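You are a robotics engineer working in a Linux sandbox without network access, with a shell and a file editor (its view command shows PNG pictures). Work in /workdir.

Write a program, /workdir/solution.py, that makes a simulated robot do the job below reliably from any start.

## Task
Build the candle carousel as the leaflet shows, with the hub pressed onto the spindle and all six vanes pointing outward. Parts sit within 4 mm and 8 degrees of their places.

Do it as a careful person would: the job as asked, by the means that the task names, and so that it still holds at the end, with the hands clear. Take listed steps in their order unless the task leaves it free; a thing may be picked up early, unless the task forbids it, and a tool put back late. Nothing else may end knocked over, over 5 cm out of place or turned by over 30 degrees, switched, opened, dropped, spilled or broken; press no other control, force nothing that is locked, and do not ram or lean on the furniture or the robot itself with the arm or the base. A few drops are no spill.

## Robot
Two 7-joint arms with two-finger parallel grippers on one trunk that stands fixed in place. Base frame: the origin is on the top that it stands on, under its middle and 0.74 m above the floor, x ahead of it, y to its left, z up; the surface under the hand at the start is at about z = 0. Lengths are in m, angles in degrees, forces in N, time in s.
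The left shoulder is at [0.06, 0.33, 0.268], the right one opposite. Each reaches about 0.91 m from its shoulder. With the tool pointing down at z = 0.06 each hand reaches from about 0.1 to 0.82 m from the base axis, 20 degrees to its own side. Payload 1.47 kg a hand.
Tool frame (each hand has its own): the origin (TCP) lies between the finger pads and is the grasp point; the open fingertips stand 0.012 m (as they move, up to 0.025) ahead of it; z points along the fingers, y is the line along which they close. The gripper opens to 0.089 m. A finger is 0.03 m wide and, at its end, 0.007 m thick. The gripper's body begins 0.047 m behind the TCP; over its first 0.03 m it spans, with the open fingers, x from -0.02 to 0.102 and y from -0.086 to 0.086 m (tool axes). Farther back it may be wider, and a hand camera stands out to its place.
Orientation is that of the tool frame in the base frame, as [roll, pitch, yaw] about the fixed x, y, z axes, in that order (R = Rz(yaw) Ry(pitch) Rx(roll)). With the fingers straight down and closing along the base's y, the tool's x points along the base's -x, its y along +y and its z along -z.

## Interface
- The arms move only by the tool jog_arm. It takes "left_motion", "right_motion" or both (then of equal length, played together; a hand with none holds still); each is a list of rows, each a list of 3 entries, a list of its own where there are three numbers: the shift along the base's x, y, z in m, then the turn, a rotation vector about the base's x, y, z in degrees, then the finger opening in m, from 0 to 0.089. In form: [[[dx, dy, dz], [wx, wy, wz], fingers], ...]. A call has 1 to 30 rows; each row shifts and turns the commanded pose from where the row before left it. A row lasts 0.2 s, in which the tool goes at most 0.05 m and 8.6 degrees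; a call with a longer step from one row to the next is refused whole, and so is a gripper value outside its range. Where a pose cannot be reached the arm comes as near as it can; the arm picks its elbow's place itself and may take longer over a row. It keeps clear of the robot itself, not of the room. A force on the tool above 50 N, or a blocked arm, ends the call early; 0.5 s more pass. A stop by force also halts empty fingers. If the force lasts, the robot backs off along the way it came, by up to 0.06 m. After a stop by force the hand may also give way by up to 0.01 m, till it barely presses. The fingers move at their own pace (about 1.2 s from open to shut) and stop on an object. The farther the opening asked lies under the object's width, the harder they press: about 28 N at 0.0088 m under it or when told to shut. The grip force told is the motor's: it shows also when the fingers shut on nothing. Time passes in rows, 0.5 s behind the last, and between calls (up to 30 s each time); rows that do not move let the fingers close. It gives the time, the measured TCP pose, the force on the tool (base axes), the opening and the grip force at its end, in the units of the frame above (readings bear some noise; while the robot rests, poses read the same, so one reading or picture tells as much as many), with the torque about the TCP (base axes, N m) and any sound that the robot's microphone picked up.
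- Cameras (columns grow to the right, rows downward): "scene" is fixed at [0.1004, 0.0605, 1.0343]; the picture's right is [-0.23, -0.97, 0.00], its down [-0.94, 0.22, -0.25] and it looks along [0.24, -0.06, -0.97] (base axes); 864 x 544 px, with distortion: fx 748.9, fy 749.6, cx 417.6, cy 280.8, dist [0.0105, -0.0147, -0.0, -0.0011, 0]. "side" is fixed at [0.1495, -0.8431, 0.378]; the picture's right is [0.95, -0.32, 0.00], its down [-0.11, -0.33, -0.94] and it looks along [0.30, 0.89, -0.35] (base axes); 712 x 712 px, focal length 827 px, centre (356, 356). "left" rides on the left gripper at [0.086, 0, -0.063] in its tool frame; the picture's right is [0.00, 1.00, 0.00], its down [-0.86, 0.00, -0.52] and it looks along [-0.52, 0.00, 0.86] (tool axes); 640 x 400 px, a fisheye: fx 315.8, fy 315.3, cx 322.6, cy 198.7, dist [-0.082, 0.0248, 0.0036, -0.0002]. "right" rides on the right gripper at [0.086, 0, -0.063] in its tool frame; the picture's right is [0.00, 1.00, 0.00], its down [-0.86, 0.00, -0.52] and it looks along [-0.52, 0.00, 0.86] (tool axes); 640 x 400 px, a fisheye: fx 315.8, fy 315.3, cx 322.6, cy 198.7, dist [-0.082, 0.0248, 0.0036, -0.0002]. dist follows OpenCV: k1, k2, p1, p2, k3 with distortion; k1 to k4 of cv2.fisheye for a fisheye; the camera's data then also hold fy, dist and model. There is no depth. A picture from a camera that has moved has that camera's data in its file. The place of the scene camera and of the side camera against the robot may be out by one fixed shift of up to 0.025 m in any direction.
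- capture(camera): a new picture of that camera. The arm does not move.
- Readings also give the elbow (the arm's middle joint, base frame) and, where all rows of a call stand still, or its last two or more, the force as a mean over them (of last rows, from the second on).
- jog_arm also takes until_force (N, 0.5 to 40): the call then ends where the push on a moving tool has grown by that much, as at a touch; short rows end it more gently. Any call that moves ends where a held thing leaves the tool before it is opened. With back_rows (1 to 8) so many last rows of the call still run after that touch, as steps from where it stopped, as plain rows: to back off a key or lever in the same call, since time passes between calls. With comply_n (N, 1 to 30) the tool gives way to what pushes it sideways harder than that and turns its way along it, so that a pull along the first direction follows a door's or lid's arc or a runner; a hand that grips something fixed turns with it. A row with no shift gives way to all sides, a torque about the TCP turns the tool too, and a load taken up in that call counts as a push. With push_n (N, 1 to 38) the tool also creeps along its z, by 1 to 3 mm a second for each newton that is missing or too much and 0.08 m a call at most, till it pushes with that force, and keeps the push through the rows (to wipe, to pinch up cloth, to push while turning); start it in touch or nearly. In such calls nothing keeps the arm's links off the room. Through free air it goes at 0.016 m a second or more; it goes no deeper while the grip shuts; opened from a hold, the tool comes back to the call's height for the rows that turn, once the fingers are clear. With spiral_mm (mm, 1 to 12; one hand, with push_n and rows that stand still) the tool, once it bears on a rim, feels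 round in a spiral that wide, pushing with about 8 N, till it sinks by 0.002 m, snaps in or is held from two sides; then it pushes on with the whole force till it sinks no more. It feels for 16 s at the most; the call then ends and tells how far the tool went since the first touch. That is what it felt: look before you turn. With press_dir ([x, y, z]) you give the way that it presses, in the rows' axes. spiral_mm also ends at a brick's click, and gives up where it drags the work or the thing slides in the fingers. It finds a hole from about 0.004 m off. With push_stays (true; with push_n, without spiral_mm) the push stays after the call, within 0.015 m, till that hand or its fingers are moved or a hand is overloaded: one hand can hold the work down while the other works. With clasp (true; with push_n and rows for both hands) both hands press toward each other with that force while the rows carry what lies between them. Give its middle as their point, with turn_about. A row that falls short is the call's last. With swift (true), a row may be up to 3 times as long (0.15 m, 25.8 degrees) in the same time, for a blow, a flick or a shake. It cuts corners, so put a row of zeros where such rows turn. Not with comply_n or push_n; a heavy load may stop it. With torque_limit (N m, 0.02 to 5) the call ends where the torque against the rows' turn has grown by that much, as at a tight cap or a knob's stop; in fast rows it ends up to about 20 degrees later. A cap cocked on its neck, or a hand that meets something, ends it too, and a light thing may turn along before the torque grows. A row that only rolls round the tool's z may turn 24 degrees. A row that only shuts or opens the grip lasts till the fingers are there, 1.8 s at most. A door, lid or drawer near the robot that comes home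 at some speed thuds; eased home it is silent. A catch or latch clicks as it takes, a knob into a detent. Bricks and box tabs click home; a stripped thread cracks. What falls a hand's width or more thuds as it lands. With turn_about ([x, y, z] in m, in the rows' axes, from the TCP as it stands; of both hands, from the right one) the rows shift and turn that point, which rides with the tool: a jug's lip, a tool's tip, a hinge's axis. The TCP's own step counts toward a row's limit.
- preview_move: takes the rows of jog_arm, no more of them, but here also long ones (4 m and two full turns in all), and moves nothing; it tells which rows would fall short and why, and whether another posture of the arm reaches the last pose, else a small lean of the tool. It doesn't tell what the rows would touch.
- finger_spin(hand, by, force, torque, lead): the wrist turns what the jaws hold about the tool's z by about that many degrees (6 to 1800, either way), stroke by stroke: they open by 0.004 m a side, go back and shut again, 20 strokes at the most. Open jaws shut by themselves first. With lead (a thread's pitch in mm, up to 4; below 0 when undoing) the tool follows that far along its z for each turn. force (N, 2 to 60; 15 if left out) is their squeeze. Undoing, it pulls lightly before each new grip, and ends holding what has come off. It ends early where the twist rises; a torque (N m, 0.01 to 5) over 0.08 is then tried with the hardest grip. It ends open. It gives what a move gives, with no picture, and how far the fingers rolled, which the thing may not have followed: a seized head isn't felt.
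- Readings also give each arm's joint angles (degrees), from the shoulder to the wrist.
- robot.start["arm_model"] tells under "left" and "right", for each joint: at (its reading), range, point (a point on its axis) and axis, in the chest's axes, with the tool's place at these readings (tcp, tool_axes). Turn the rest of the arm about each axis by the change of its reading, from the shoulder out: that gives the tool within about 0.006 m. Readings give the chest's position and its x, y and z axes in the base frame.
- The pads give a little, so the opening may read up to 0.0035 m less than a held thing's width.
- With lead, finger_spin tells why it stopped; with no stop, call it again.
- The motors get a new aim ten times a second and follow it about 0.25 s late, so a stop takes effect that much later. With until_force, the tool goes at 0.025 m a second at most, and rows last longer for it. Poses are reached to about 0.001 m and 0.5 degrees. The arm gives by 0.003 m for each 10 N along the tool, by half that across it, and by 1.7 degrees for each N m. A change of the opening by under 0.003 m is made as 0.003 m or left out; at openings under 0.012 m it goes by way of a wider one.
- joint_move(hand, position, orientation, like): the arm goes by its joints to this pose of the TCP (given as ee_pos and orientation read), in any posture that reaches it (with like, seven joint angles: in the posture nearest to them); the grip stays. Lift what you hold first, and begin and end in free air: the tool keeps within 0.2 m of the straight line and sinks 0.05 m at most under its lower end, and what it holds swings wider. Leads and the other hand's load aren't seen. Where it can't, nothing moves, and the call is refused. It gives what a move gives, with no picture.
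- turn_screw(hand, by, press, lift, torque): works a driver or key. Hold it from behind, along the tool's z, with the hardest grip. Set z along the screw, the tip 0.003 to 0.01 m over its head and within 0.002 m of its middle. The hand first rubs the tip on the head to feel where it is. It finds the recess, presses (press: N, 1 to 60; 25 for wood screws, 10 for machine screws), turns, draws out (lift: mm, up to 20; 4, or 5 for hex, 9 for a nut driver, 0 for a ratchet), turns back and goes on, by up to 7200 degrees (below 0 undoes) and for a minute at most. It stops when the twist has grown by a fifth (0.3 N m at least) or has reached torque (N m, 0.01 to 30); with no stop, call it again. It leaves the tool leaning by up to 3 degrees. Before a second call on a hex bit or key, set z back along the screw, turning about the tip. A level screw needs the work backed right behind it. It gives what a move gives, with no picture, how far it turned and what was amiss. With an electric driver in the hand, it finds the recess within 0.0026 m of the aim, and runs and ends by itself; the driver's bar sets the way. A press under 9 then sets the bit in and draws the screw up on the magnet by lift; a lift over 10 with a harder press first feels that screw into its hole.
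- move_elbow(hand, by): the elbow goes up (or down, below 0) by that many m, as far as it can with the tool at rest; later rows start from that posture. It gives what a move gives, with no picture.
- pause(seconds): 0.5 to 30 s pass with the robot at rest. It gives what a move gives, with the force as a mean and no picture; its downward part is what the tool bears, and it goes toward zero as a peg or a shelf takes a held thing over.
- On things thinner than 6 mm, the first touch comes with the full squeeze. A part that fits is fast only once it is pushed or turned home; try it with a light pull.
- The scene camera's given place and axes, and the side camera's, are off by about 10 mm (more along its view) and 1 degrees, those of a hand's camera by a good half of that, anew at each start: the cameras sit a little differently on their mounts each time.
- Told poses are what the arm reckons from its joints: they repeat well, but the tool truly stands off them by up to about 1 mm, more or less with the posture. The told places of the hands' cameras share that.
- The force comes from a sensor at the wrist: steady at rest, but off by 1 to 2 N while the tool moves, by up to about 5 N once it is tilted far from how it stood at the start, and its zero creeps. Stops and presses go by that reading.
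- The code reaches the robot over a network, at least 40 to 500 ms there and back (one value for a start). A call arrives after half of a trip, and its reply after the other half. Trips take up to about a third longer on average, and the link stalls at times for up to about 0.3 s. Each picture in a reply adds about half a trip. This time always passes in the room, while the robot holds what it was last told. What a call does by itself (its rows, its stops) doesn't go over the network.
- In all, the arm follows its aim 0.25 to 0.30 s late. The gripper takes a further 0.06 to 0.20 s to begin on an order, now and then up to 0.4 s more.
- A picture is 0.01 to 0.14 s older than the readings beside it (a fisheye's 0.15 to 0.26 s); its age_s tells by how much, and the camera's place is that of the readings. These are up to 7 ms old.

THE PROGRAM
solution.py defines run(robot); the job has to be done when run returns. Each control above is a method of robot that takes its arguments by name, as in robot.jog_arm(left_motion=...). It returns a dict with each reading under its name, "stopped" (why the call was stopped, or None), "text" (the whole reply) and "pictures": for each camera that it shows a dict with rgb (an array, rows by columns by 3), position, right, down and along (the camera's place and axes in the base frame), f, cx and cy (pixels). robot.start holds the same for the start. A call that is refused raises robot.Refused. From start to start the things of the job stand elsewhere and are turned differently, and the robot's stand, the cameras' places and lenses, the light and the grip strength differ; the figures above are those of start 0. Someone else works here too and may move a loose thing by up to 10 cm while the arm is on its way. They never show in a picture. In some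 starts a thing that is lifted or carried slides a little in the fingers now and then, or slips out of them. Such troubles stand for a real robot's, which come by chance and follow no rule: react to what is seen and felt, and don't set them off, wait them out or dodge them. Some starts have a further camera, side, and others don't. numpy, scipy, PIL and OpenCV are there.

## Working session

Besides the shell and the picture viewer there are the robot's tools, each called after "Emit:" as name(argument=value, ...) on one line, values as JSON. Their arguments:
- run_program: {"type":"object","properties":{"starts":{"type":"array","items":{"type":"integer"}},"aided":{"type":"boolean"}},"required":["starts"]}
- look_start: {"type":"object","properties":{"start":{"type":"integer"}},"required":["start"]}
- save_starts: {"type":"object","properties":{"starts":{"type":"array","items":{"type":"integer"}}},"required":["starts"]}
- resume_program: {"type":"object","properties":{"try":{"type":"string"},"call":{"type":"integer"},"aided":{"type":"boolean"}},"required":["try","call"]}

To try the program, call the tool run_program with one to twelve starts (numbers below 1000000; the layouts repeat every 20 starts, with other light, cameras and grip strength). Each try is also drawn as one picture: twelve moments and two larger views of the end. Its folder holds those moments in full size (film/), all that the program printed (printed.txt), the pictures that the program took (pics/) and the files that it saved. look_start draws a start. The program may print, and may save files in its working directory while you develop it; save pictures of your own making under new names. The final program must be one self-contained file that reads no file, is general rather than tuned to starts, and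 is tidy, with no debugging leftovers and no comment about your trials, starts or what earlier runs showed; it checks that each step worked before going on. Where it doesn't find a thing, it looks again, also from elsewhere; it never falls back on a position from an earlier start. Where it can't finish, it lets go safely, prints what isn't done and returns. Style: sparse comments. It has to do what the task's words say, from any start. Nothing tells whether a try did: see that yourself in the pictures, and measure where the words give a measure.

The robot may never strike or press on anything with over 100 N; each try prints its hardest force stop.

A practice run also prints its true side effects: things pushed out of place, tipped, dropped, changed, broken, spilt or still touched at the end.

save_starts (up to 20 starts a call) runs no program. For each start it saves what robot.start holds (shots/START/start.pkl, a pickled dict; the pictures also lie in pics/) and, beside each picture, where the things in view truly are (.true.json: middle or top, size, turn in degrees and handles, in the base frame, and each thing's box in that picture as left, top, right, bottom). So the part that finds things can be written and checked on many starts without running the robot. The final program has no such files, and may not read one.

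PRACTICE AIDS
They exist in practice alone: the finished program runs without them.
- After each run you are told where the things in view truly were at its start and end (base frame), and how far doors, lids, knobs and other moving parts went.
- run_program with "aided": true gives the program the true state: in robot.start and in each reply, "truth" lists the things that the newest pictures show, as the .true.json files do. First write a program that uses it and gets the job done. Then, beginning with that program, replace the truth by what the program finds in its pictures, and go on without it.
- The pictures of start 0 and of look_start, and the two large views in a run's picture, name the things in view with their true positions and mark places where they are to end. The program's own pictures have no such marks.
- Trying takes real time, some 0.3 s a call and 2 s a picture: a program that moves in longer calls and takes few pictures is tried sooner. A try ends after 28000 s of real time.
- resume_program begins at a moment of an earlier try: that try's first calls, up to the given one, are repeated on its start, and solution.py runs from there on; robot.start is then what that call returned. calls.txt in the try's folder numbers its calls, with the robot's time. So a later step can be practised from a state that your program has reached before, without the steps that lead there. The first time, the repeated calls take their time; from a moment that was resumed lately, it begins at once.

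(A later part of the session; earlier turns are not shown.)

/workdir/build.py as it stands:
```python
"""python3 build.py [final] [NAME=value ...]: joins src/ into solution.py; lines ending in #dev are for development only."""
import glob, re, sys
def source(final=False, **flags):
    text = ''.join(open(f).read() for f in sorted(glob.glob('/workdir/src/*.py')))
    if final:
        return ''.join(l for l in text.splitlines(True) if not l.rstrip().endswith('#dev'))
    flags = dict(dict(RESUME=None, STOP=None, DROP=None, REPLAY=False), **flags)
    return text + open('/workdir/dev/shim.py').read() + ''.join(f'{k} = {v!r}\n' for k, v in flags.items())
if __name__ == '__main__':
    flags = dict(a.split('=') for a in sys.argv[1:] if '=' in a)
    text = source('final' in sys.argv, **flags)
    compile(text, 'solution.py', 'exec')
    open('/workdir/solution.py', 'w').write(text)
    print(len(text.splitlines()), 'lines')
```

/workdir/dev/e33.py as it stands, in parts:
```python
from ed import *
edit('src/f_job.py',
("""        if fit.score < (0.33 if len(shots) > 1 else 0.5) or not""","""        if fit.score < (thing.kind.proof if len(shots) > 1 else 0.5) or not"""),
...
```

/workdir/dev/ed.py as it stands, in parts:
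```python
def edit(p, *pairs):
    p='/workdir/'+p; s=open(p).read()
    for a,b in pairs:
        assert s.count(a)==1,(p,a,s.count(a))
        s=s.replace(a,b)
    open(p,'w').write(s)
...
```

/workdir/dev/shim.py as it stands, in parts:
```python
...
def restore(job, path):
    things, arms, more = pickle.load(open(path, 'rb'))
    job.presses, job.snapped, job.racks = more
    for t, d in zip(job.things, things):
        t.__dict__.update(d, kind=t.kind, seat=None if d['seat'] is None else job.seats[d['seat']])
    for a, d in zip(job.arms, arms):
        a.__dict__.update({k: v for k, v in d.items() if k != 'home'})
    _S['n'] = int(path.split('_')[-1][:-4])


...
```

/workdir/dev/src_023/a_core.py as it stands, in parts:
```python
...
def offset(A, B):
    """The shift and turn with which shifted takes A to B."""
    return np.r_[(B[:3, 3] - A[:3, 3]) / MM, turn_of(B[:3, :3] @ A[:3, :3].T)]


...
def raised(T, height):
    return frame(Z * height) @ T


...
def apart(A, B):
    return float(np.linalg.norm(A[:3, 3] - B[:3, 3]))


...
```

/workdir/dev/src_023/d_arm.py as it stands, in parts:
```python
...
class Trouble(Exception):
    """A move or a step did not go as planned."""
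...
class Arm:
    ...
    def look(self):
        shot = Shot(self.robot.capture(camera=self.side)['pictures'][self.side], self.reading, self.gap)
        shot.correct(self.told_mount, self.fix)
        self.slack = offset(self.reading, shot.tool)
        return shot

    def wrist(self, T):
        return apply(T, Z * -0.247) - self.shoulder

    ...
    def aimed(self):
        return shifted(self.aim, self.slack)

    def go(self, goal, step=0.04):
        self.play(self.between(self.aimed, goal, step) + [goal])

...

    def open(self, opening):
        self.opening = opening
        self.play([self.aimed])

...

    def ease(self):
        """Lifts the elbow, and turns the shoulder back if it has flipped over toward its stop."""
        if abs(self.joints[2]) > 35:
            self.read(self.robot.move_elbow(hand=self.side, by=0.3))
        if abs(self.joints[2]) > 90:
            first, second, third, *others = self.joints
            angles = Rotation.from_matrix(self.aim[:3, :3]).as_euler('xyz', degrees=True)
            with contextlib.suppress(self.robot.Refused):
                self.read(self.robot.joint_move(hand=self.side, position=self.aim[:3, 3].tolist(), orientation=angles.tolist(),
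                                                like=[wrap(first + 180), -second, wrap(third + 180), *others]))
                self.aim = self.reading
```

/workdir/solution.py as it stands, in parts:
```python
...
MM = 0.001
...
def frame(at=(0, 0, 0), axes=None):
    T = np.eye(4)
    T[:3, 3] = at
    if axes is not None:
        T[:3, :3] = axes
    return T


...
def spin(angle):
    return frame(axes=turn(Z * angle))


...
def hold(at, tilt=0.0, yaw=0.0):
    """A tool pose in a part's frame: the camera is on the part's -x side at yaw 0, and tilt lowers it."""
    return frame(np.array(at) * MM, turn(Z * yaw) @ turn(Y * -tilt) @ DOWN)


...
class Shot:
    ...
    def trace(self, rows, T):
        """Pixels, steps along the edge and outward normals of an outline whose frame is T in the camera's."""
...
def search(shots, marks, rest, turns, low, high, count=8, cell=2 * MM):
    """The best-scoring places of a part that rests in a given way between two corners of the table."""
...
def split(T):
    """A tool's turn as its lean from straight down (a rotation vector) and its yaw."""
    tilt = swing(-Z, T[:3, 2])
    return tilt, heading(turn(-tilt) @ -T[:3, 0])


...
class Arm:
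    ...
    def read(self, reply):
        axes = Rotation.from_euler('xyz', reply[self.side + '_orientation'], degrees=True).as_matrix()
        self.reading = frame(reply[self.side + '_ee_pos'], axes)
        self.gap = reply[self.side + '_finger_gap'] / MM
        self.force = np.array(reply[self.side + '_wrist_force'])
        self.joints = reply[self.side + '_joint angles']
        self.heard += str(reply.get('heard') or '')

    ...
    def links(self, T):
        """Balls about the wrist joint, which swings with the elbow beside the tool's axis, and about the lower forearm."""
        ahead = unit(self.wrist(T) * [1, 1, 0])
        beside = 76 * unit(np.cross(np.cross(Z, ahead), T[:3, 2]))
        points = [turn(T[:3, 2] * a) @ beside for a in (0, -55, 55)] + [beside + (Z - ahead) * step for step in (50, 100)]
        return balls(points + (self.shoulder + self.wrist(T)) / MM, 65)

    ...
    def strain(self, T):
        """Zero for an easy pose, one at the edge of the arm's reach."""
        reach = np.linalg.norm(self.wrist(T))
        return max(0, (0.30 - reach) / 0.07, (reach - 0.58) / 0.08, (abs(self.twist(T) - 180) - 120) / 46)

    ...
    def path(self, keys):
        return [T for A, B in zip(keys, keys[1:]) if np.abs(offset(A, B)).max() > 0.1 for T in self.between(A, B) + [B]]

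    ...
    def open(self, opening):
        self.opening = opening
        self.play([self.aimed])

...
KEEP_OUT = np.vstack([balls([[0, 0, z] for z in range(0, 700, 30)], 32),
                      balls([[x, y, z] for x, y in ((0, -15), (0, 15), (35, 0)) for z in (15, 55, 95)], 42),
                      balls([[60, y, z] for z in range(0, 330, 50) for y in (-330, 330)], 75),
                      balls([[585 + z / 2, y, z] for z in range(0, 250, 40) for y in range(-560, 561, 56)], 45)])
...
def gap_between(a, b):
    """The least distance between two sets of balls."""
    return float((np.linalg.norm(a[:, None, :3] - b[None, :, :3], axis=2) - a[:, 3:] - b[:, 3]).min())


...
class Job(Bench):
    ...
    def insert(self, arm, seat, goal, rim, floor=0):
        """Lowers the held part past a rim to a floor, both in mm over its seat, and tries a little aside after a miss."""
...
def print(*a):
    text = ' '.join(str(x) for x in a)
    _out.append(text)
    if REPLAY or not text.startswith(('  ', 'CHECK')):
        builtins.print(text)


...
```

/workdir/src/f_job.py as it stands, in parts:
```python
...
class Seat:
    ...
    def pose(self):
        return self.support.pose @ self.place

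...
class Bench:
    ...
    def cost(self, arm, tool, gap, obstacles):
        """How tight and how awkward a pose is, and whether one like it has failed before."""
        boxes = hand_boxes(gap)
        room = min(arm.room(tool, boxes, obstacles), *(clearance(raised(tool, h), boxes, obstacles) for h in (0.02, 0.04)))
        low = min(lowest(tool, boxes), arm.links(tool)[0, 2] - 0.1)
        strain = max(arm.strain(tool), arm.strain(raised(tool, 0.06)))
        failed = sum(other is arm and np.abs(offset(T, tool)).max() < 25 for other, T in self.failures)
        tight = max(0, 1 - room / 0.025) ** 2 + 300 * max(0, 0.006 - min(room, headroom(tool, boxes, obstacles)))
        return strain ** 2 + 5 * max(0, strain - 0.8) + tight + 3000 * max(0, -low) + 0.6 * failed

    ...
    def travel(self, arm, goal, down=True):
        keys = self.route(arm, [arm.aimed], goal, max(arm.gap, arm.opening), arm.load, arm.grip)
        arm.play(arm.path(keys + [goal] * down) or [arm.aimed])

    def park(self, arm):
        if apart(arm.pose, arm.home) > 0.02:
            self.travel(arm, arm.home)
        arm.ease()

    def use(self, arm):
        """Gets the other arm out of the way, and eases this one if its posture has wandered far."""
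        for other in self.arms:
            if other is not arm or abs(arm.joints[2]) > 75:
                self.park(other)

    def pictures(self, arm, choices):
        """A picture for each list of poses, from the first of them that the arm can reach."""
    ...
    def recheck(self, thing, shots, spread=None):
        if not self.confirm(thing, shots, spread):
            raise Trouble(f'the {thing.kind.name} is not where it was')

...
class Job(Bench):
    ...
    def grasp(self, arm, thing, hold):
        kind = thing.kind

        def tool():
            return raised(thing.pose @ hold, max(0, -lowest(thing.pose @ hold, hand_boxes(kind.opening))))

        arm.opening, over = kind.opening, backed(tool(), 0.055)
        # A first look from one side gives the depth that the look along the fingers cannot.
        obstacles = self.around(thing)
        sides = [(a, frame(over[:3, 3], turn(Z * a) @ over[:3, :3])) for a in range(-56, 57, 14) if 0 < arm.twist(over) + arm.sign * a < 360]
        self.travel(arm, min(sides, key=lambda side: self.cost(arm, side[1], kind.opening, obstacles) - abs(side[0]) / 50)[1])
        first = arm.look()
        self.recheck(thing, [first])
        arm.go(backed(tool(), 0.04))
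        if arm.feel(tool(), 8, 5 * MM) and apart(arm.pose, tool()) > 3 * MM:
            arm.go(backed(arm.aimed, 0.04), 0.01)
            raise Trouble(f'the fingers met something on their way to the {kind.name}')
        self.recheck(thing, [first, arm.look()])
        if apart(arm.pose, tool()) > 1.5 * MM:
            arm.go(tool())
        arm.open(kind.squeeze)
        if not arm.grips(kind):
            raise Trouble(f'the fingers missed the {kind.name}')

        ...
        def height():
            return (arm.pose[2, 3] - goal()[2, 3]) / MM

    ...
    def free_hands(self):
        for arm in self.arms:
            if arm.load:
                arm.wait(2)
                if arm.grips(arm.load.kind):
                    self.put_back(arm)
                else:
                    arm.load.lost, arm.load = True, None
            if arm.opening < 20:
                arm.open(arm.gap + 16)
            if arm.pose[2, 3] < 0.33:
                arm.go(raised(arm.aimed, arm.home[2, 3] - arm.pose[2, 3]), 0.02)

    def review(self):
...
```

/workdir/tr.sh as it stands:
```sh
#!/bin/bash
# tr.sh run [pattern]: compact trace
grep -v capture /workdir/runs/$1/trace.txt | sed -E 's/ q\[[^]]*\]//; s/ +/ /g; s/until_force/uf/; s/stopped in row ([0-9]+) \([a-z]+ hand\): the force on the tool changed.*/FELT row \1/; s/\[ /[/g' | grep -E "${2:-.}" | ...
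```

```bash
cd /workdir; awk '/hub is not where/{c=1} c' runs/024_start155/trace.txt | awk '/no free way/{n++} n<1' | grep -E ' (jog|mov|joi) r |plan|lay out|found|Setback' | sed -E 's/ +/ /g; s/F\[[^]]*\]//; s/\{[^}]*\}//' | cut -c1-170 | tail -36
```

```text
Setback: the hub is not where it was
 #328 t568 jog r 16r p[189.7 104.2 359.9] o[-179.8 -0.2 59. ]  gap 79.9/0 q[ 48 -5 24 101 2 84 12] e0.56 
 #330 t573 jog r 19r p[305.8 -31.1 333.2] o[179.8 -6.9 -80. ]  gap 88.9/0 q[ 26 -15 23 113 1 85 129] e0.56 
 #333 t576 jog r 10r p[ 350.3 -212. 326.6] o[-179.8 0.2 -10.2]  gap 88.9/0 q[ 34 -33 -9 130 -4 82 37] e0.54 
 #336 t580 jog r 13r p[ 345.4 -213.2 322.2] o[-180. 3. 80.1]  gap 88.9/0 q[ 55 -35 -22 130 -15 86 -42] e0.53 
 #339 t583 jog r 10r p[ 292.5 -209.7 326.2] o[179.8 -0.3 145.1]  gap 88.9/0 q[ 72 -51 -28 136 -21 92 -92] e0.49 
 #342 t587 jog r 13r p[ 390.4 -480.1 360.3] o[179.9 0.1 50.1]  gap 88.9/0 q[ 41 -37 -45 116 -26 92 -49] e0.52 
 #343 t588 mov r 0r  p[ 390.9 -479.6 360.3] o[-180. 0. 50.]  gap 88.9/0 q[-14 -22 -8 117 -3 85 -71] e0.56 right hand out of reach, approached as far as the arm can: row 1
 found hub 1.70 0.90 [122.53 175.29 0.56] yaw 52.3 lean [-0.04 0.1 ] TRUE[-0.4 -0.7 0.1] yaw -127.0 tilt 0
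 #365 t622 jog r 15r p[296.4 45.9 315.6] o[179.9 19.9 134.8]  gap 88.9/0 q[ 16 -3 51 105 -16 84 -66] e0.56 
 #368 t629 jog r 25r p[426.3 -84.4 315. ] o[179.7 20.1 -45.1]  gap 88.9/0 q[ -9 -3 32 106 20 85 65] e0.56 
 #372 t632 jog r 2r p[426. -83.5 315. ] o[-179.7 19.9 -44.9]  gap 88.9/0 q[ -9 -4 32 107 20 84 64] e0.56 
 #375 t638 jog r 25r p[296. 46.2 315.1] o[179.9 19.9 135.1]  gap 88.9/0 q[ 16 -3 50 105 -16 84 -66] e0.56 
 #378 t643 jog r 15r p[ 389.6 -481.1 359.8] o[-179.9 0.2 50.2]  gap 88.9/0 q[-14 -22 -9 117 -3 85 -72] e0.56 
 plan hub right cost 0.51 [122.57 175.31 24.56] yaw 52.3 lean [-0.04 0.1 ] [360.06 -18.53 227.01] yaw 16.1 lean [-0.01 0.08]
 plan hub right cost 0.53 [122.57 175.31 24.56] yaw -7.7 lean [-0.04 0.1 ] [360.06 -18.53 227.01] yaw -43.9 lean [-0.01 0.08]
 plan hub right cost 0.53 [122.57 175.31 24.56] yaw 172.3 lean [-0.04 0.1 ] [360.06 -18.53 227.01] yaw 136.1 lean [-0.01 0.08]
 plan hub right cost 0.59 [122.57 175.31 24.56] yaw -47.7 lean [-0.04 0.1 ] [360.06 -18.53 227.01] yaw -83.9 lean [-0.01 0.08]
 plan hub right cost 1.00 [122.57 175.31 24.56] yaw -127.7 lean [-0.04 0.1 ] [360.06 -18.53 227.01] yaw 76.1 lean [-0.01 0.08]
 plan hub right cost 1.60 [122.57 175.31 24.56] yaw 172.3 lean [-0.04 0.1 ] [360.06 -18.53 227.01] yaw -163.9 lean [-0.01 0.08]
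 lay out hub right cost 0.04 [130.85 176.37 22.51] yaw -172.7 lean [-5.14 39.78] [191.93 122.16 24.46] yaw -15.0 lean [-10.35 -38.64] [200. 120. 2.5] yaw -150.0 lean [-0.
 lay out hub right cost 0.04 [127.63 168.66 22.52] yaw 127.2 lean [31.78 24.35] [197.84 111.93 24.46] yaw 75.0 lean [ 38.64 -10.35] [200. 120. 2.5] yaw -0.0 lean [0. 0.]
 #447 t688 jog r 20r p[127.7 169.8 77.1] o[ 179.9 -40. -176.6]  gap 79.9/0 q[ 40 35 32 106 21 62 -126] e0.48 
 #449 t691 jog r 11r p[127.8 170.2 61.4] o[-179.8 -39.8 127.1]  gap 79.9/0 q[ 32 23 46 134 70 16 -121] e0.52 
 #450 t693 jog r 8r  p[127.4 170.2 21.8] o[-179.8 -39.8 127.1]  gap 79.9/0 q[ 32 32 47 131 75 10 -131] e0.50 
 #452 t696 jog r 1r p[128.4 170.4 26.5] o[-180. -40.1 127.5]  gap 56.2/27 q[ 32 31 47 132 75 11 -130] e0.50 
 #453 t697 jog r 4r p[127.6 170.1 52. ] o[-180. -40.1 127.4]  gap 56.2/27 q[ 31 25 47 133 72 15 -124] e0.52 
 #455 t701 jog r 15r p[197.4 112.6 54.5] o[179.9 -39.8 75.2]  gap 56.2/27 q[ 82 13 -8 136 168 8 -168] e0.54 
 #456 t704 jog r 11r  p[197.8 112.9 26.6] o[-180. -40.1 75.1]  gap 56.2/28 q[ 102 19 -26 137 161 15 -155] e0.53 stopped in row 11 (right hand): the force on the tool chan
 #457 t706 jog r 1r p[197.9 112.9 26.5] o[-180. -40.1 75.1]  gap 79.9/0 q[ 102 19 -26 137 161 15 -155] e0.53 
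 #458 t708 jog r 6r p[191. 86.6 56.6] o[-180. -40.1 75.1]  gap 79.9/0 q[ 112 10 -36 142 161 11 -156] e0.55 
Setback: no hand could bring the hub to its place as it lay
 #459 t712 jog r 17r p[191.2 87.1 361.1] o[-180. -40.1 75.1]  gap 79.9/0 q[ 136 -22 -45 112 147 -47 -152] e0.55 
 #469 t717 jog r 13r p[ 350.5 -213.1 326.7] o[180. 0. -10.1]  gap 88.9/0 q[ 116 -24 -71 105 158 -83 -121] e0.54 
```

```bash
cd /workdir; awk '/hub is not where/{c=1} c' runs/024_start155/trace.txt | awk '/plan hub/{c=1} /#447/{exit} c' | sed -E 's/ +/ /g; s/\(1 is at the shoulder\)//' | cut -c1-190 | awk '/plan|lay out/{n=0} n++<2'; grep -h 'jog l' runs/023_start156/trace.txt | grep -E 'p\[ ?3(89|90)\.[0-9]? +4(79|80)' | sed -E 's/.*(q\[[^]]*\]).*/\1/' | sort | uniq -c | head; grep -h 'jog r' runs/023_start156/trace.txt | grep -E 'p\[ ?3(89|90)\.[0-9]? +-4(79|80)' | sed -E 's/.*(q\[[^]]*\]).*/\1/' | sort | uniq -c | head -5
```

```text
 plan hub right cost 0.51 [122.57 175.31 24.56] yaw 52.3 lean [-0.04 0.1 ] [360.06 -18.53 227.01] yaw 16.1 lean [-0.01 0.08]
 #386 t658 jog l 14r p[390.2 480.3 359.7] o[179.8 -0.1 -50. ] F[-0.2 -0.6 -0.1] gap 88.9/0 q[-30 -22 4 117 2 85 -76] e0.56 
 plan hub right cost 0.53 [122.57 175.31 24.56] yaw -7.7 lean [-0.04 0.1 ] [360.06 -18.53 227.01] yaw -43.9 lean [-0.01 0.08]
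 #395 preview right hand would fall short: row 18, 20, 21, 22, 23, 24, 25, 26 (row 18: the arm would meet the robot's body; short by 0.032 m and 3.0 degrees; no clear posture reaches the las
 plan hub right cost 0.53 [122.57 175.31 24.56] yaw 172.3 lean [-0.04 0.1 ] [360.06 -18.53 227.01] yaw 136.1 lean [-0.01 0.08]
 #403 preview right hand would fall short: row 18, 20, 21, 22, 23, 24, 25, 26 (row 18: the arm would meet the other arm; short by 0.026 m and 4.0 degrees; no clear posture reaches the last p
 plan hub right cost 0.59 [122.57 175.31 24.56] yaw -47.7 lean [-0.04 0.1 ] [360.06 -18.53 227.01] yaw -83.9 lean [-0.01 0.08]
 #411 preview right hand would fall short: row 19 (row 19: the arm would meet the other arm; short by 0.015 m and 2.0 degrees; no clear posture reaches the last pose from here; it does with 
 plan hub right cost 1.00 [122.57 175.31 24.56] yaw -127.7 lean [-0.04 0.1 ] [360.06 -18.53 227.01] yaw 76.1 lean [-0.01 0.08]
 #419 preview right hand would fall short: row 11, 12, 13, 14, 15, 16 (row 11: the arm would meet the other arm; short by 0.018 m and 5.0 degrees; no clear posture reaches the last pose from
 plan hub right cost 1.60 [122.57 175.31 24.56] yaw 172.3 lean [-0.04 0.1 ] [360.06 -18.53 227.01] yaw -163.9 lean [-0.01 0.08]
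 #427 preview right hand would fall short: row 18, 20, 21, 22, 23, 24, 25, 26 (row 18: the arm would meet the other arm; short by 0.026 m and 4.0 degrees; no clear posture reaches the last p
 lay out hub right cost 0.04 [130.85 176.37 22.51] yaw -172.7 lean [-5.14 39.78] [191.93 122.16 24.46] yaw -15.0 lean [-10.35 -38.64] [200. 120. 2.5] yaw -150.0 lean [-0. -0.]
 #436 preview right hand would fall short: row 18, 19, 20 (row 18: the arm would meet the other arm; short by 0.0 m and 18.0 degrees; another posture of the arm reaches the last pose)
 lay out hub right cost 0.04 [127.63 168.66 22.52] yaw 127.2 lean [31.78 24.35] [197.84 111.93 24.46] yaw 75.0 lean [ 38.64 -10.35] [200. 120. 2.5] yaw -0.0 lean [0. 0.]
      1 q[  1 -24 -20 117  -8  85 -66]
      1 q[ 14 -26 -29 116 -12  87 -62]
      1 q[ 22 -28 -35 116 -16  88 -58]
      1 q[-43 -23  14 117   6  86 -80]
```

```bash
cd /workdir/dev; cat > t31.py <<'EOF'
import sys,re,glob; sys.path.insert(0,'/workdir')
import numpy as np
from scipy.spatial.transform import Rotation
g={}; exec(open('/workdir/solution.py').read(), g)
globals().update({k:v for k,v in g.items() if k[0]!='_' and k!='print'})
def mk(side):
    a=Arm.__new__(Arm); a.sign=1 if side=='l' else -1; a.shoulder=np.array([0.06,0.33*a.sign,0.268]); return a
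A={s:mk(s) for s in 'lr'}
def gap(s,T):
    R=KEEP_OUT[(KEEP_OUT[:,0]<0.1)&(KEEP_OUT[:,1]*A[s].sign<0.2)]
    return gap_between(A[s].links(T),R)/MM
out=[]
for f in glob.glob('/workdir/runs/0[12][1-9]_*/trace.txt'):
    for l in open(f):
        m=re.search(r'jog (\w) .*? p\[([^\]]*)\] o\[([^\]]*)\]',l)
        if m:
            p=np.array(m[2].split(),float)*MM
            if p[0]<0.2: out.append((round(gap(m[1],frame(p,Rotation.from_euler('xyz',np.array(m[3].split(),float),degrees=True).as_matrix()))),m[1],tuple(np.round(p,2).tolist()),f.split('/')[-2]))
out.sort(); seen=set()
for o in out:
    if o[3] not in seen: seen.add(o[3]); print(o)
    if len(seen)>7: break
for tilt in (0,15,25):
  print(tilt,[round(gap('r',frame([.1226,.1753,0])@spin(a)@hold((0,0,24),tilt))) for a in range(0,360,30)], [round(A['l'].strain(frame([.1226,.1753,0])@spin(a)@hold((0,0,24),tilt)),1) for a in range(0,360,30)])
EOF
python3 t31.py
```

```text
(-32, 'r', (0.12, 0.1, 0.03), '022_start148')
(-30, 'r', (0.13, 0.06, 0.02), '021_start146')
(-29, 'r', (0.13, 0.06, 0.08), '019_start146')
(-27, 'r', (0.14, 0.04, 0.02), '024_start151')
(-27, 'r', (0.14, 0.04, 0.05), '017_start131')
(-15, 'l', (0.15, -0.08, 0.36), '022_start155')
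(-12, 'r', (0.16, 0.03, 0.02), '019_start143')
(-12, 'r', (0.16, 0.03, 0.02), '023_start163')
0 [5, 5, 5, 5, 5, 5, 5, 5, 5, 5, 5, 5] [np.float64(1.9), np.float64(1.9), np.float64(1.9), np.float64(1.9), np.float64(1.9), np.float64(1.9), np.float64(1.9), np.float64(1.9), np.float64(1.9), np.float64(1.9), np.float64(1.9), np.float64(1.9)]
15 [-38, -29, -15, -1, 26, 41, 47, 18, -6, -12, 3, -24] [np.float64(2.1), np.float64(1.6), np.float64(1.3), np.float64(1.0), np.float64(1.0), np.float64(1.1), np.float64(1.4), np.float64(1.9), np.float64(2.3), np.float64(2.7), np.float64(2.8), np.float64(2.5)]
25 [-63, -55, -45, -29, 22, 66, 62, 10, -37, -54, -20, -29] [np.float64(2.0), np.float64(1.3), np.float64(0.8), np.float64(0.5), np.float64(0.4), np.float64(0.6), np.float64(1.0), np.float64(1.6), np.float64(2.4), np.float64(3.1), np.float64(3.3), np.float64(2.7)]
```

```bash
cd /workdir/dev; cat > e34.py <<'EOF'
from ed import *
s=open('/workdir/src/d_arm.py').read()
s=s[:s.index("    def ease(self):")]+'''    def contorted(self):
        """Whether the shoulder or the wrist has wandered far toward its stop."""
        return max(abs(self.joints[2]), abs(self.joints[4])) > 75

    def ease(self):
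        if abs(self.joints[2]) > 35:
            self.read(self.robot.move_elbow(hand=self.side, by=0.3))
        if self.contorted():
            with contextlib.suppress(self.robot.Refused):
                self.unwind()

    def unwind(self):
        """Goes home by the joints, high over everything, and ends in an easy posture."""
        over = raised(self.home, 0.1)
        with contextlib.suppress(Trouble):
            self.go(raised(self.aimed, over[2, 3] - self.aimed[2, 3]), 0.02)
        if self.pose[2, 3] < self.home[2, 3] - 0.01:
            raise Trouble(f'the {self.side} arm cannot rise')
        angles = Rotation.from_matrix(over[:3, :3]).as_euler('xyz', degrees=True)
        self.read(self.robot.joint_move(hand=self.side, position=over[:3, 3].tolist(), orientation=angles.tolist(),
                                        like=[-20, -22, 0, 117, 0, 85, -72]))
        self.aim = self.reading
        self.go(self.home)
'''
open('/workdir/src/d_arm.py','w').write(s)
edit('src/f_job.py',
("""        if apart(arm.pose, arm.home) > 0.02:
            self.travel(arm, arm.home)
        arm.ease()
""","""        try:
            if apart(arm.pose, arm.home) > 0.02:
                self.travel(arm, arm.home)
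        except NoWay:
            arm.unwind()
        arm.ease()
"""),
("""            if other is not arm or abs(arm.joints[2]) > 75:
""","""            if other is not arm or arm.contorted():
"""),
("""        failed = sum(other is arm and np.abs(offset(T, tool)).max() < 25 for other, T in self.failures)
""","""        failed = sum(0.45 * (np.abs(offset(T, tool)).max() < 25) + 0.15 * (np.linalg.norm(arm.wrist(T) - arm.wrist(tool)) < 0.03)
                     for other, T in self.failures if other is arm)
"""),
("""max(0, -low) + 0.6 * failed""","""max(0, -low) + failed"""))
EOF
PYTHONPATH=. python3 e34.py; cd ..; ls runs/024_start155/state_* | tr '\n' ' '; sed -n '455,461p' runs/024_start155/calls.txt | cut -c1-120; grep -n "DEV DROP" -B3 runs/024_start155/trace.txt | cut -c1-100
```

```text
runs/024_start155/state_158.pkl runs/024_start155/state_180.pkl runs/024_start155/state_211.pkl runs/024_start155/state_236.pkl runs/024_start155/state_257.pkl runs/024_start155/state_279.pkl runs/024_start155/state_301.pkl runs/024_start155/state_370.pkl runs/024_start155/state_46.pkl runs/024_start155/state_71.pkl runs/024_start155/state_93.pkl 455 701.0 s jog_arm
456 704.3 s jog_arm
457 705.6 s jog_arm
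458 707.5 s jog_arm
459 711.8 s jog_arm
460 712.0 s preview_move
461 712.2 s preview_move
121-  #102 t186 jog l 1r  p[294.6 350.  199.4] o[179.9   0.1 -74.7] F[0.  0.2 0.3] gap 4.7/26 q[ 12 
122-  #103 t187 jog l 4r  p[294.2 350.  229.4] o[179.9   0.1 -74.7] F[-0.1  0.2 -0.8] gap 4.7/26 q[ 
123-  #105 t192 jog l 14r  p[346.8  57.4 394.3] o[ 179.8   -0.1 -115.2] F[-0.2  0.   0.1] gap 13.0/0
124:Setback: DEV DROP spindle
```

```bash
cd /workdir; python3 - <<'EOF'
s=open('dev/shim.py').read()
s=s.replace("""        a.__dict__.update({k: v for k, v in d.items() if k != 'home'})
""","""        a.__dict__.update({k: v for k, v in d.items() if k != 'home'})
        a.read(job.robot.start); a.aim = a.reading
""")
open('dev/shim.py','w').write(s)
EOF
python3 build.py RESUME=/workdir/runs/024_start155/state_370.pkl STOP=5
```

```text
1946 lines
```

Emit:
resume_program(try="024_start155", call=469, aided=true)

```text
start 155: the program ran to its end; ended at 789 s after 92 calls; force stops 0; side effects: none; picture: runs/025_start155/film.png
truly, at the start (base frame, m): carousel base middle [0.36, -0.018, 0.02], turned -95.0 degrees; pillar middle [0.44, 0.385, 0.094], turned -90.0 degrees; pillar middle [0.44, 0.335, 0.094], turned -90.0 degrees; beeswax taper middle [0.44, 0.28, 0.044], turned -90.0 degrees; beeswax taper middle [0.44, 0.238, 0.044], turned -90.0 degrees; beeswax taper middle [0.44, 0.196, 0.044], turned -90.0 degrees; beeswax taper middle [0.44, 0.154, 0.044], turned -90.0 degrees; tree spindle middle [0.295, 0.35, 0.114], turned -90.0 degrees; top bridge middle [0.234, 0.223, 0.006], turned -18.0 degrees; vane middle [0.273, -0.206, 0.026], turned -90.0 degrees; vane middle [0.335, -0.206, 0.026], turned -90.0 degrees; vane middle [0.397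, -0.206, 0.026], turned -90.0 degrees; vane middle [0.273, -0.348, 0.026], turned -90.0 degrees; vane middle [0.335, -0.348, 0.026], turned -90.0 degrees; vane middle [0.397, -0.348, 0.026], turned -90.0 degrees; vane hub middle [0.189, 0.105, 0.021], turned -125.0 degrees
truly, at the end (base frame, m): carousel base middle [0.36, -0.018, 0.02], turned -95.0 degrees; pillar middle [0.366, 0.044, 0.096], turned -140.0 degrees; pillar middle [0.355, -0.08, 0.096], turned -140.0 degrees; beeswax taper middle [0.297, -0.07, 0.062], turned 160.0 degrees; beeswax taper middle [0.308, 0.045, 0.062], turned 175.0 degrees; beeswax taper middle [0.412, -0.082, 0.062], turned -35.0 degrees; beeswax taper middle [0.424, 0.034, 0.062], turned -35.0 degrees; tree spindle middle [0.36, -0.018, 0.116], turned 119.0 degrees; top bridge middle [0.361, -0.018, 0.172], turned 85.0 degrees; vane middle [0.273, -0.206, 0.026], turned -90.0 degrees; vane middle [0.335, -0.206, 0.026], turned -90.0 degrees; vane middle [0.397, -0.206, 0.026], turned -90.0 degrees; vane middle [0.273, -0.348, 0.026], turned -90.0 degrees; vane middle [0.335, -0.348, 0.026], turned -90.0 degrees; vane middle [0.397, -0.348, 0.026], turned -90.0 degrees; vane hub middle [0.2, 0.121, 0.021], turned -180.0 degrees
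Setback: the hub is not where it was
Setback: the right arm fell short
Setback: the right arm fell short
Setback: the right arm fell short
Setback: the right arm fell short
RuntimeError: dev stop
calls 462 pics 8 wall 86 cpu 10
```

```bash
cd /workdir; grep -E ' (jog|mov|joi) r |plan|lay out|found|Setback' runs/025_start155/trace.txt | sed -E 's/ +/ /g; s/F\[[^]]*\]//' | cut -c1-330 | head -16
```

```text
 #379 t720 jog r 8r p[ 349.6 -213.4 421. ] o[-179.8 -0.5 -10.4]  gap 88.9/0 q[ 113 -5 -85 85 175 -95 -142] e0.56 right hand out of reach, approached as far as the arm can: row 6 (row 6: joint 5, 6 at its end (1 is at the shoulder); short by 0.018 m and 0.0 degrees)
 #380 t728 joi r 0r {'hand': 'right', 'position': [0.39, -0.48, 0.45999999999999996], 'orientation': [180.0, 0.0, 49.99999999999999], 'like': [-20, -22, 0, 117, 0, 85, -72]} p[ 390.1 -479.9 460.5] o[179.9 0. 49.8]  gap 88.9/0 q[-20 -17 -4 95 -1 101 -73] e0.56 
 #381 t729 jog r 4r p[ 390.6 -480.2 359.1] o[-179.8 0.1 50.3]  gap 88.9/0 q[-19 -22 -4 117 -2 85 -73] e0.56 
 #383 t733 jog r 15r p[295.2 46.1 316.1] o[179.8 20. 135. ]  gap 88.9/0 q[ 7 -4 59 106 -15 84 -67] e0.56 
 #386 t739 jog r 25r p[425.1 -83.9 315.6] o[-179.6 19.8 -44.7]  gap 88.9/0 q[-20 -4 43 107 21 85 63] e0.56 
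 #389 t743 jog r 14r p[ 390. -479.9 359.9] o[-179.8 -0.2 50. ]  gap 88.9/0 q[-26 -22 1 117 1 85 -75] e0.56 
 plan hub right cost 0.51 [122.57 175.31 24.56] yaw 52.3 lean [-0.04 0.1 ] [360.35 -18.29 226.93] yaw 16.1 lean [0.01 0.05]
 plan hub right cost 0.67 [122.57 175.31 24.56] yaw -7.7 lean [ 1.96 14.97] [360.35 -18.29 226.93] yaw -43.9 lean [10.41 10.85]
 plan hub right cost 0.83 [122.57 175.31 24.56] yaw 172.3 lean [-0.04 0.1 ] [360.35 -18.29 226.93] yaw 136.1 lean [0.01 0.05]
 plan hub right cost 1.04 [122.57 175.31 24.56] yaw -127.7 lean [11.83 -9.06] [360.35 -18.29 226.93] yaw 76.1 lean [-14.55 3.66]
 plan hub right cost 1.06 [122.57 175.31 24.56] yaw -47.7 lean [11.05 10.2 ] [360.35 -18.29 226.93] yaw -83.9 lean [14.92 1.63]
 plan hub right cost 1.72 [122.57 175.31 24.56] yaw -7.7 lean [ 1.96 14.97] [360.35 -18.29 226.93] yaw -163.9 lean [ 4.16 -14.37]
 lay out hub right cost 0.04 [127.63 168.66 22.52] yaw 127.2 lean [31.78 24.35] [191.93 122.16 24.46] yaw -15.0 lean [-10.35 -38.64] [200. 120. 2.5] yaw -90.0 lean [ 0. -0.]
 #453 t781 jog r 20r p[127.3 167.9 76.8] o[ 180. -39.9 -176.7]  gap 79.9/0 q[ 32 38 41 107 14 60 -122] e0.47 
Setback: the hub is not where it was
 #455 t784 jog r 16r p[128.2 168.1 177.4] o[ 180. -39.8 -176.8]  gap 79.9/0 q[ 28 29 46 103 18 72 -118] e0.51 right hand out of reach, approached as far as the arm can: row 6 (row 6: the arm would meet the other arm; short by 0.013 m and 0.0 degrees)
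```

```bash
cd /workdir/dev; cat > e35.py <<'EOF'
from ed import *
edit('src/f_job.py',
("""            if arm.pose[2, 3] < 0.33:
                arm.go(raised(arm.aimed, arm.home[2, 3] - arm.pose[2, 3]), 0.02)
""","""            if arm.pose[2, 3] < 0.33 and not arm.rise(arm.home[2, 3]):
                self.park(arm)
"""))
edit('src/d_arm.py',
("""        with contextlib.suppress(Trouble):
            self.go(raised(self.aimed, over[2, 3] - self.aimed[2, 3]), 0.02)
        if self.pose[2, 3] < self.home[2, 3] - 0.01:
""","""        if not self.rise(over[2, 3]):
"""),
("""    def open(self, opening):
""",'''    def rise(self, height):
        """Goes straight up as far as it can; true if that takes it well over the carousel's height."""
        with contextlib.suppress(Trouble):
            self.go(raised(self.aimed, height - self.aimed[2, 3]), 0.02)
        return self.pose[2, 3] > 0.35

    def open(self, opening):
'''))
EOF
PYTHONPATH=. python3 e35.py; cd ..; python3 build.py RESUME=/workdir/runs/024_start155/state_370.pkl STOP=6
```

```text
1950 lines
```

Emit:
resume_program(try="024_start155", call=469, aided=true)

```text
start 155: the program ran to its end; ended at 1246 s after 389 calls; force stops 0; side effects: none; picture: runs/026_start155/film.png
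truly, at the start (base frame, m): carousel base middle [0.36, -0.018, 0.02], turned -95.0 degrees; pillar middle [0.44, 0.385, 0.094], turned -90.0 degrees; pillar middle [0.44, 0.335, 0.094], turned -90.0 degrees; beeswax taper middle [0.44, 0.28, 0.044], turned -90.0 degrees; beeswax taper middle [0.44, 0.238, 0.044], turned -90.0 degrees; beeswax taper middle [0.44, 0.196, 0.044], turned -90.0 degrees; beeswax taper middle [0.44, 0.154, 0.044], turned -90.0 degrees; tree spindle middle [0.295, 0.35, 0.114], turned -90.0 degrees; top bridge middle [0.234, 0.223, 0.006], turned -18.0 degrees; vane middle [0.273, -0.206, 0.026], turned -90.0 degrees; vane middle [0.335, -0.206, 0.026], turned -90.0 degrees; vane middle [0.397, -0.206, 0.026], turned -90.0 degrees; vane middle [0.273, -0.348, 0.026], turned -90.0 degrees; vane middle [0.335, -0.348, 0.026], turned -90.0 degrees; vane middle [0.397, -0.348, 0.026], turned -90.0 degrees; vane hub middle [0.189, 0.105, 0.021], turned -125.0 degrees
truly, at the end (base frame, m): carousel base middle [0.36, -0.018, 0.02], turned -95.0 degrees; pillar middle [0.366, 0.044, 0.096], turned -140.0 degrees; pillar middle [0.355, -0.08, 0.096], turned -140.0 degrees; beeswax taper middle [0.297, -0.07, 0.062], turned 160.0 degrees; beeswax taper middle [0.308, 0.045, 0.062], turned 175.0 degrees; beeswax taper middle [0.412, -0.082, 0.062], turned -35.0 degrees; beeswax taper middle [0.424, 0.034, 0.062], turned -35.0 degrees; tree spindle middle [0.361, -0.018, 0.116], turned 118.0 degrees; top bridge middle [0.361, -0.018, 0.172], turned 85.0 degrees; vane middle [0.342, -0.079, 0.225], turned -108.0 degrees; vane middle [0.298, -0.031, 0.225], turned -168.0 degrees; vane middle [0.425, -0.003, 0.224], turned 12.0 degrees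; vane middle [0.381, 0.045, 0.224], turned 72.0 degrees; vane middle [0.405, -0.065, 0.225], turned -48.0 degrees; vane middle [0.317, 0.031, 0.225], turned 132.0 degrees; vane hub middle [0.361, -0.017, 0.223], turned -168.0 degrees
Setback: the hub is not where it was
Setback: the left arm has no free way
The carousel is built.
calls 759 pics 69 wall 484 cpu 27
```

```bash
cd /workdir; W=200 ./tr.sh 026_start155 | grep -B9 -A3 'left arm has no free' | sed -E 's/x \[[^]]*\]//;s/\(1 is at the shoulder\)//' | cut -c1-180; grep -c leant runs/02[3-6]*/trace.txt | grep -v ':0'
```

```text
 #644 t1077 jog r 14r p[390.4 -481. 359.2] o[180. -0.1 49.7] F[0.2 -0.5 0. ] gap 22.7/0 e0.56 
 #647 preview left hand would fall short: row 19 (row 19: the arm would meet the other arm; short by 0.021 m and 0.0 degrees; no clear posture reaches the last pose from here; it d
 #648 preview left hand would fall short: row 19 (row 19: the arm would meet the other arm; short by 0.02 m and 0.0 degrees; no clear posture reaches the last pose from here; it do
 #649 preview left hand would fall short: row 24 (row 24: the arm would meet the other arm; short by 0.019 m and 0.0 degrees; no clear posture reaches the last pose from here; it d
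 #650 preview left hand would fall short: row 19 (row 19: the arm would meet the other arm; short by 0.019 m and 0.0 degrees; no clear posture reaches the last pose from here; it d
 #651 preview left hand would fall short: row 19 (row 19: the arm would meet the other arm; short by 0.019 m and 0.0 degrees; no clear posture reaches the last pose from here; it d
 #652 preview left hand would fall short: row 19 (row 19: the arm would meet the other arm; short by 0.021 m and 0.0 degrees; no clear posture reaches the last pose from here; it d
 #653 preview left hand would fall short: row 24 (row 24: the arm would meet the other arm; short by 0.021 m and 0.0 degrees; no clear posture reaches the last pose from here; it d
 #654 preview left hand would fall short: row 19 (row 19: the arm would meet the other arm; short by 0.021 m and 0.0 degrees; no clear posture reaches the last pose from here; it d
Setback: the left arm has no free way
 #656 t1085 jog l 18r p[305.2 29.8 331.7] o[179.9 -7.1 80.1] F[-0.2 -0.2 -0.5] gap 88.9/0 e0.40 
 #659 t1088 jog l 10r p[350.1 212.5 325. ] o[179.9 0.1 10. ] F[-0.3 -0.1 -0.4] gap 88.9/0 e0.49 
 #662 t1092 jog l 13r p[345.3 213.6 321.7] o[-179.9 2.8 -80. ] F[-0.1 -0.1 -0.7] gap 88.9/0 e0.53 
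```

```bash
cd /workdir/dev; cat > e36.py <<'EOF'
from ed import *
edit('src/f_job.py',
("""        self.travel(arm, min(sides, key=lambda side: self.cost(arm, side[1], kind.opening, obstacles) - abs(side[0]) / 50)[1])
        first = arm.look()
        self.recheck(thing, [first])
""","""        sides.sort(key=lambda side: self.cost(arm, side[1], kind.opening, obstacles) - abs(side[0]) / 50)
        shots = self.pictures(arm, [[T for _, T in sides[:2]] + [over]])
        self.recheck(thing, shots)
"""),
("""        self.recheck(thing, [first, arm.look()])
""","""        self.recheck(thing, shots + [arm.look()])
"""))
EOF
PYTHONPATH=. python3 e36.py; cd ..; python3 build.py DROP=bh STOP=10; rm -rf dev/src_027; cp -r src dev/src_027; du -sh runs; df -h . | tail -1
```

```text
1950 lines
7.8G	runs
/dev/vda        252G  9.4G   72G  12% /
```

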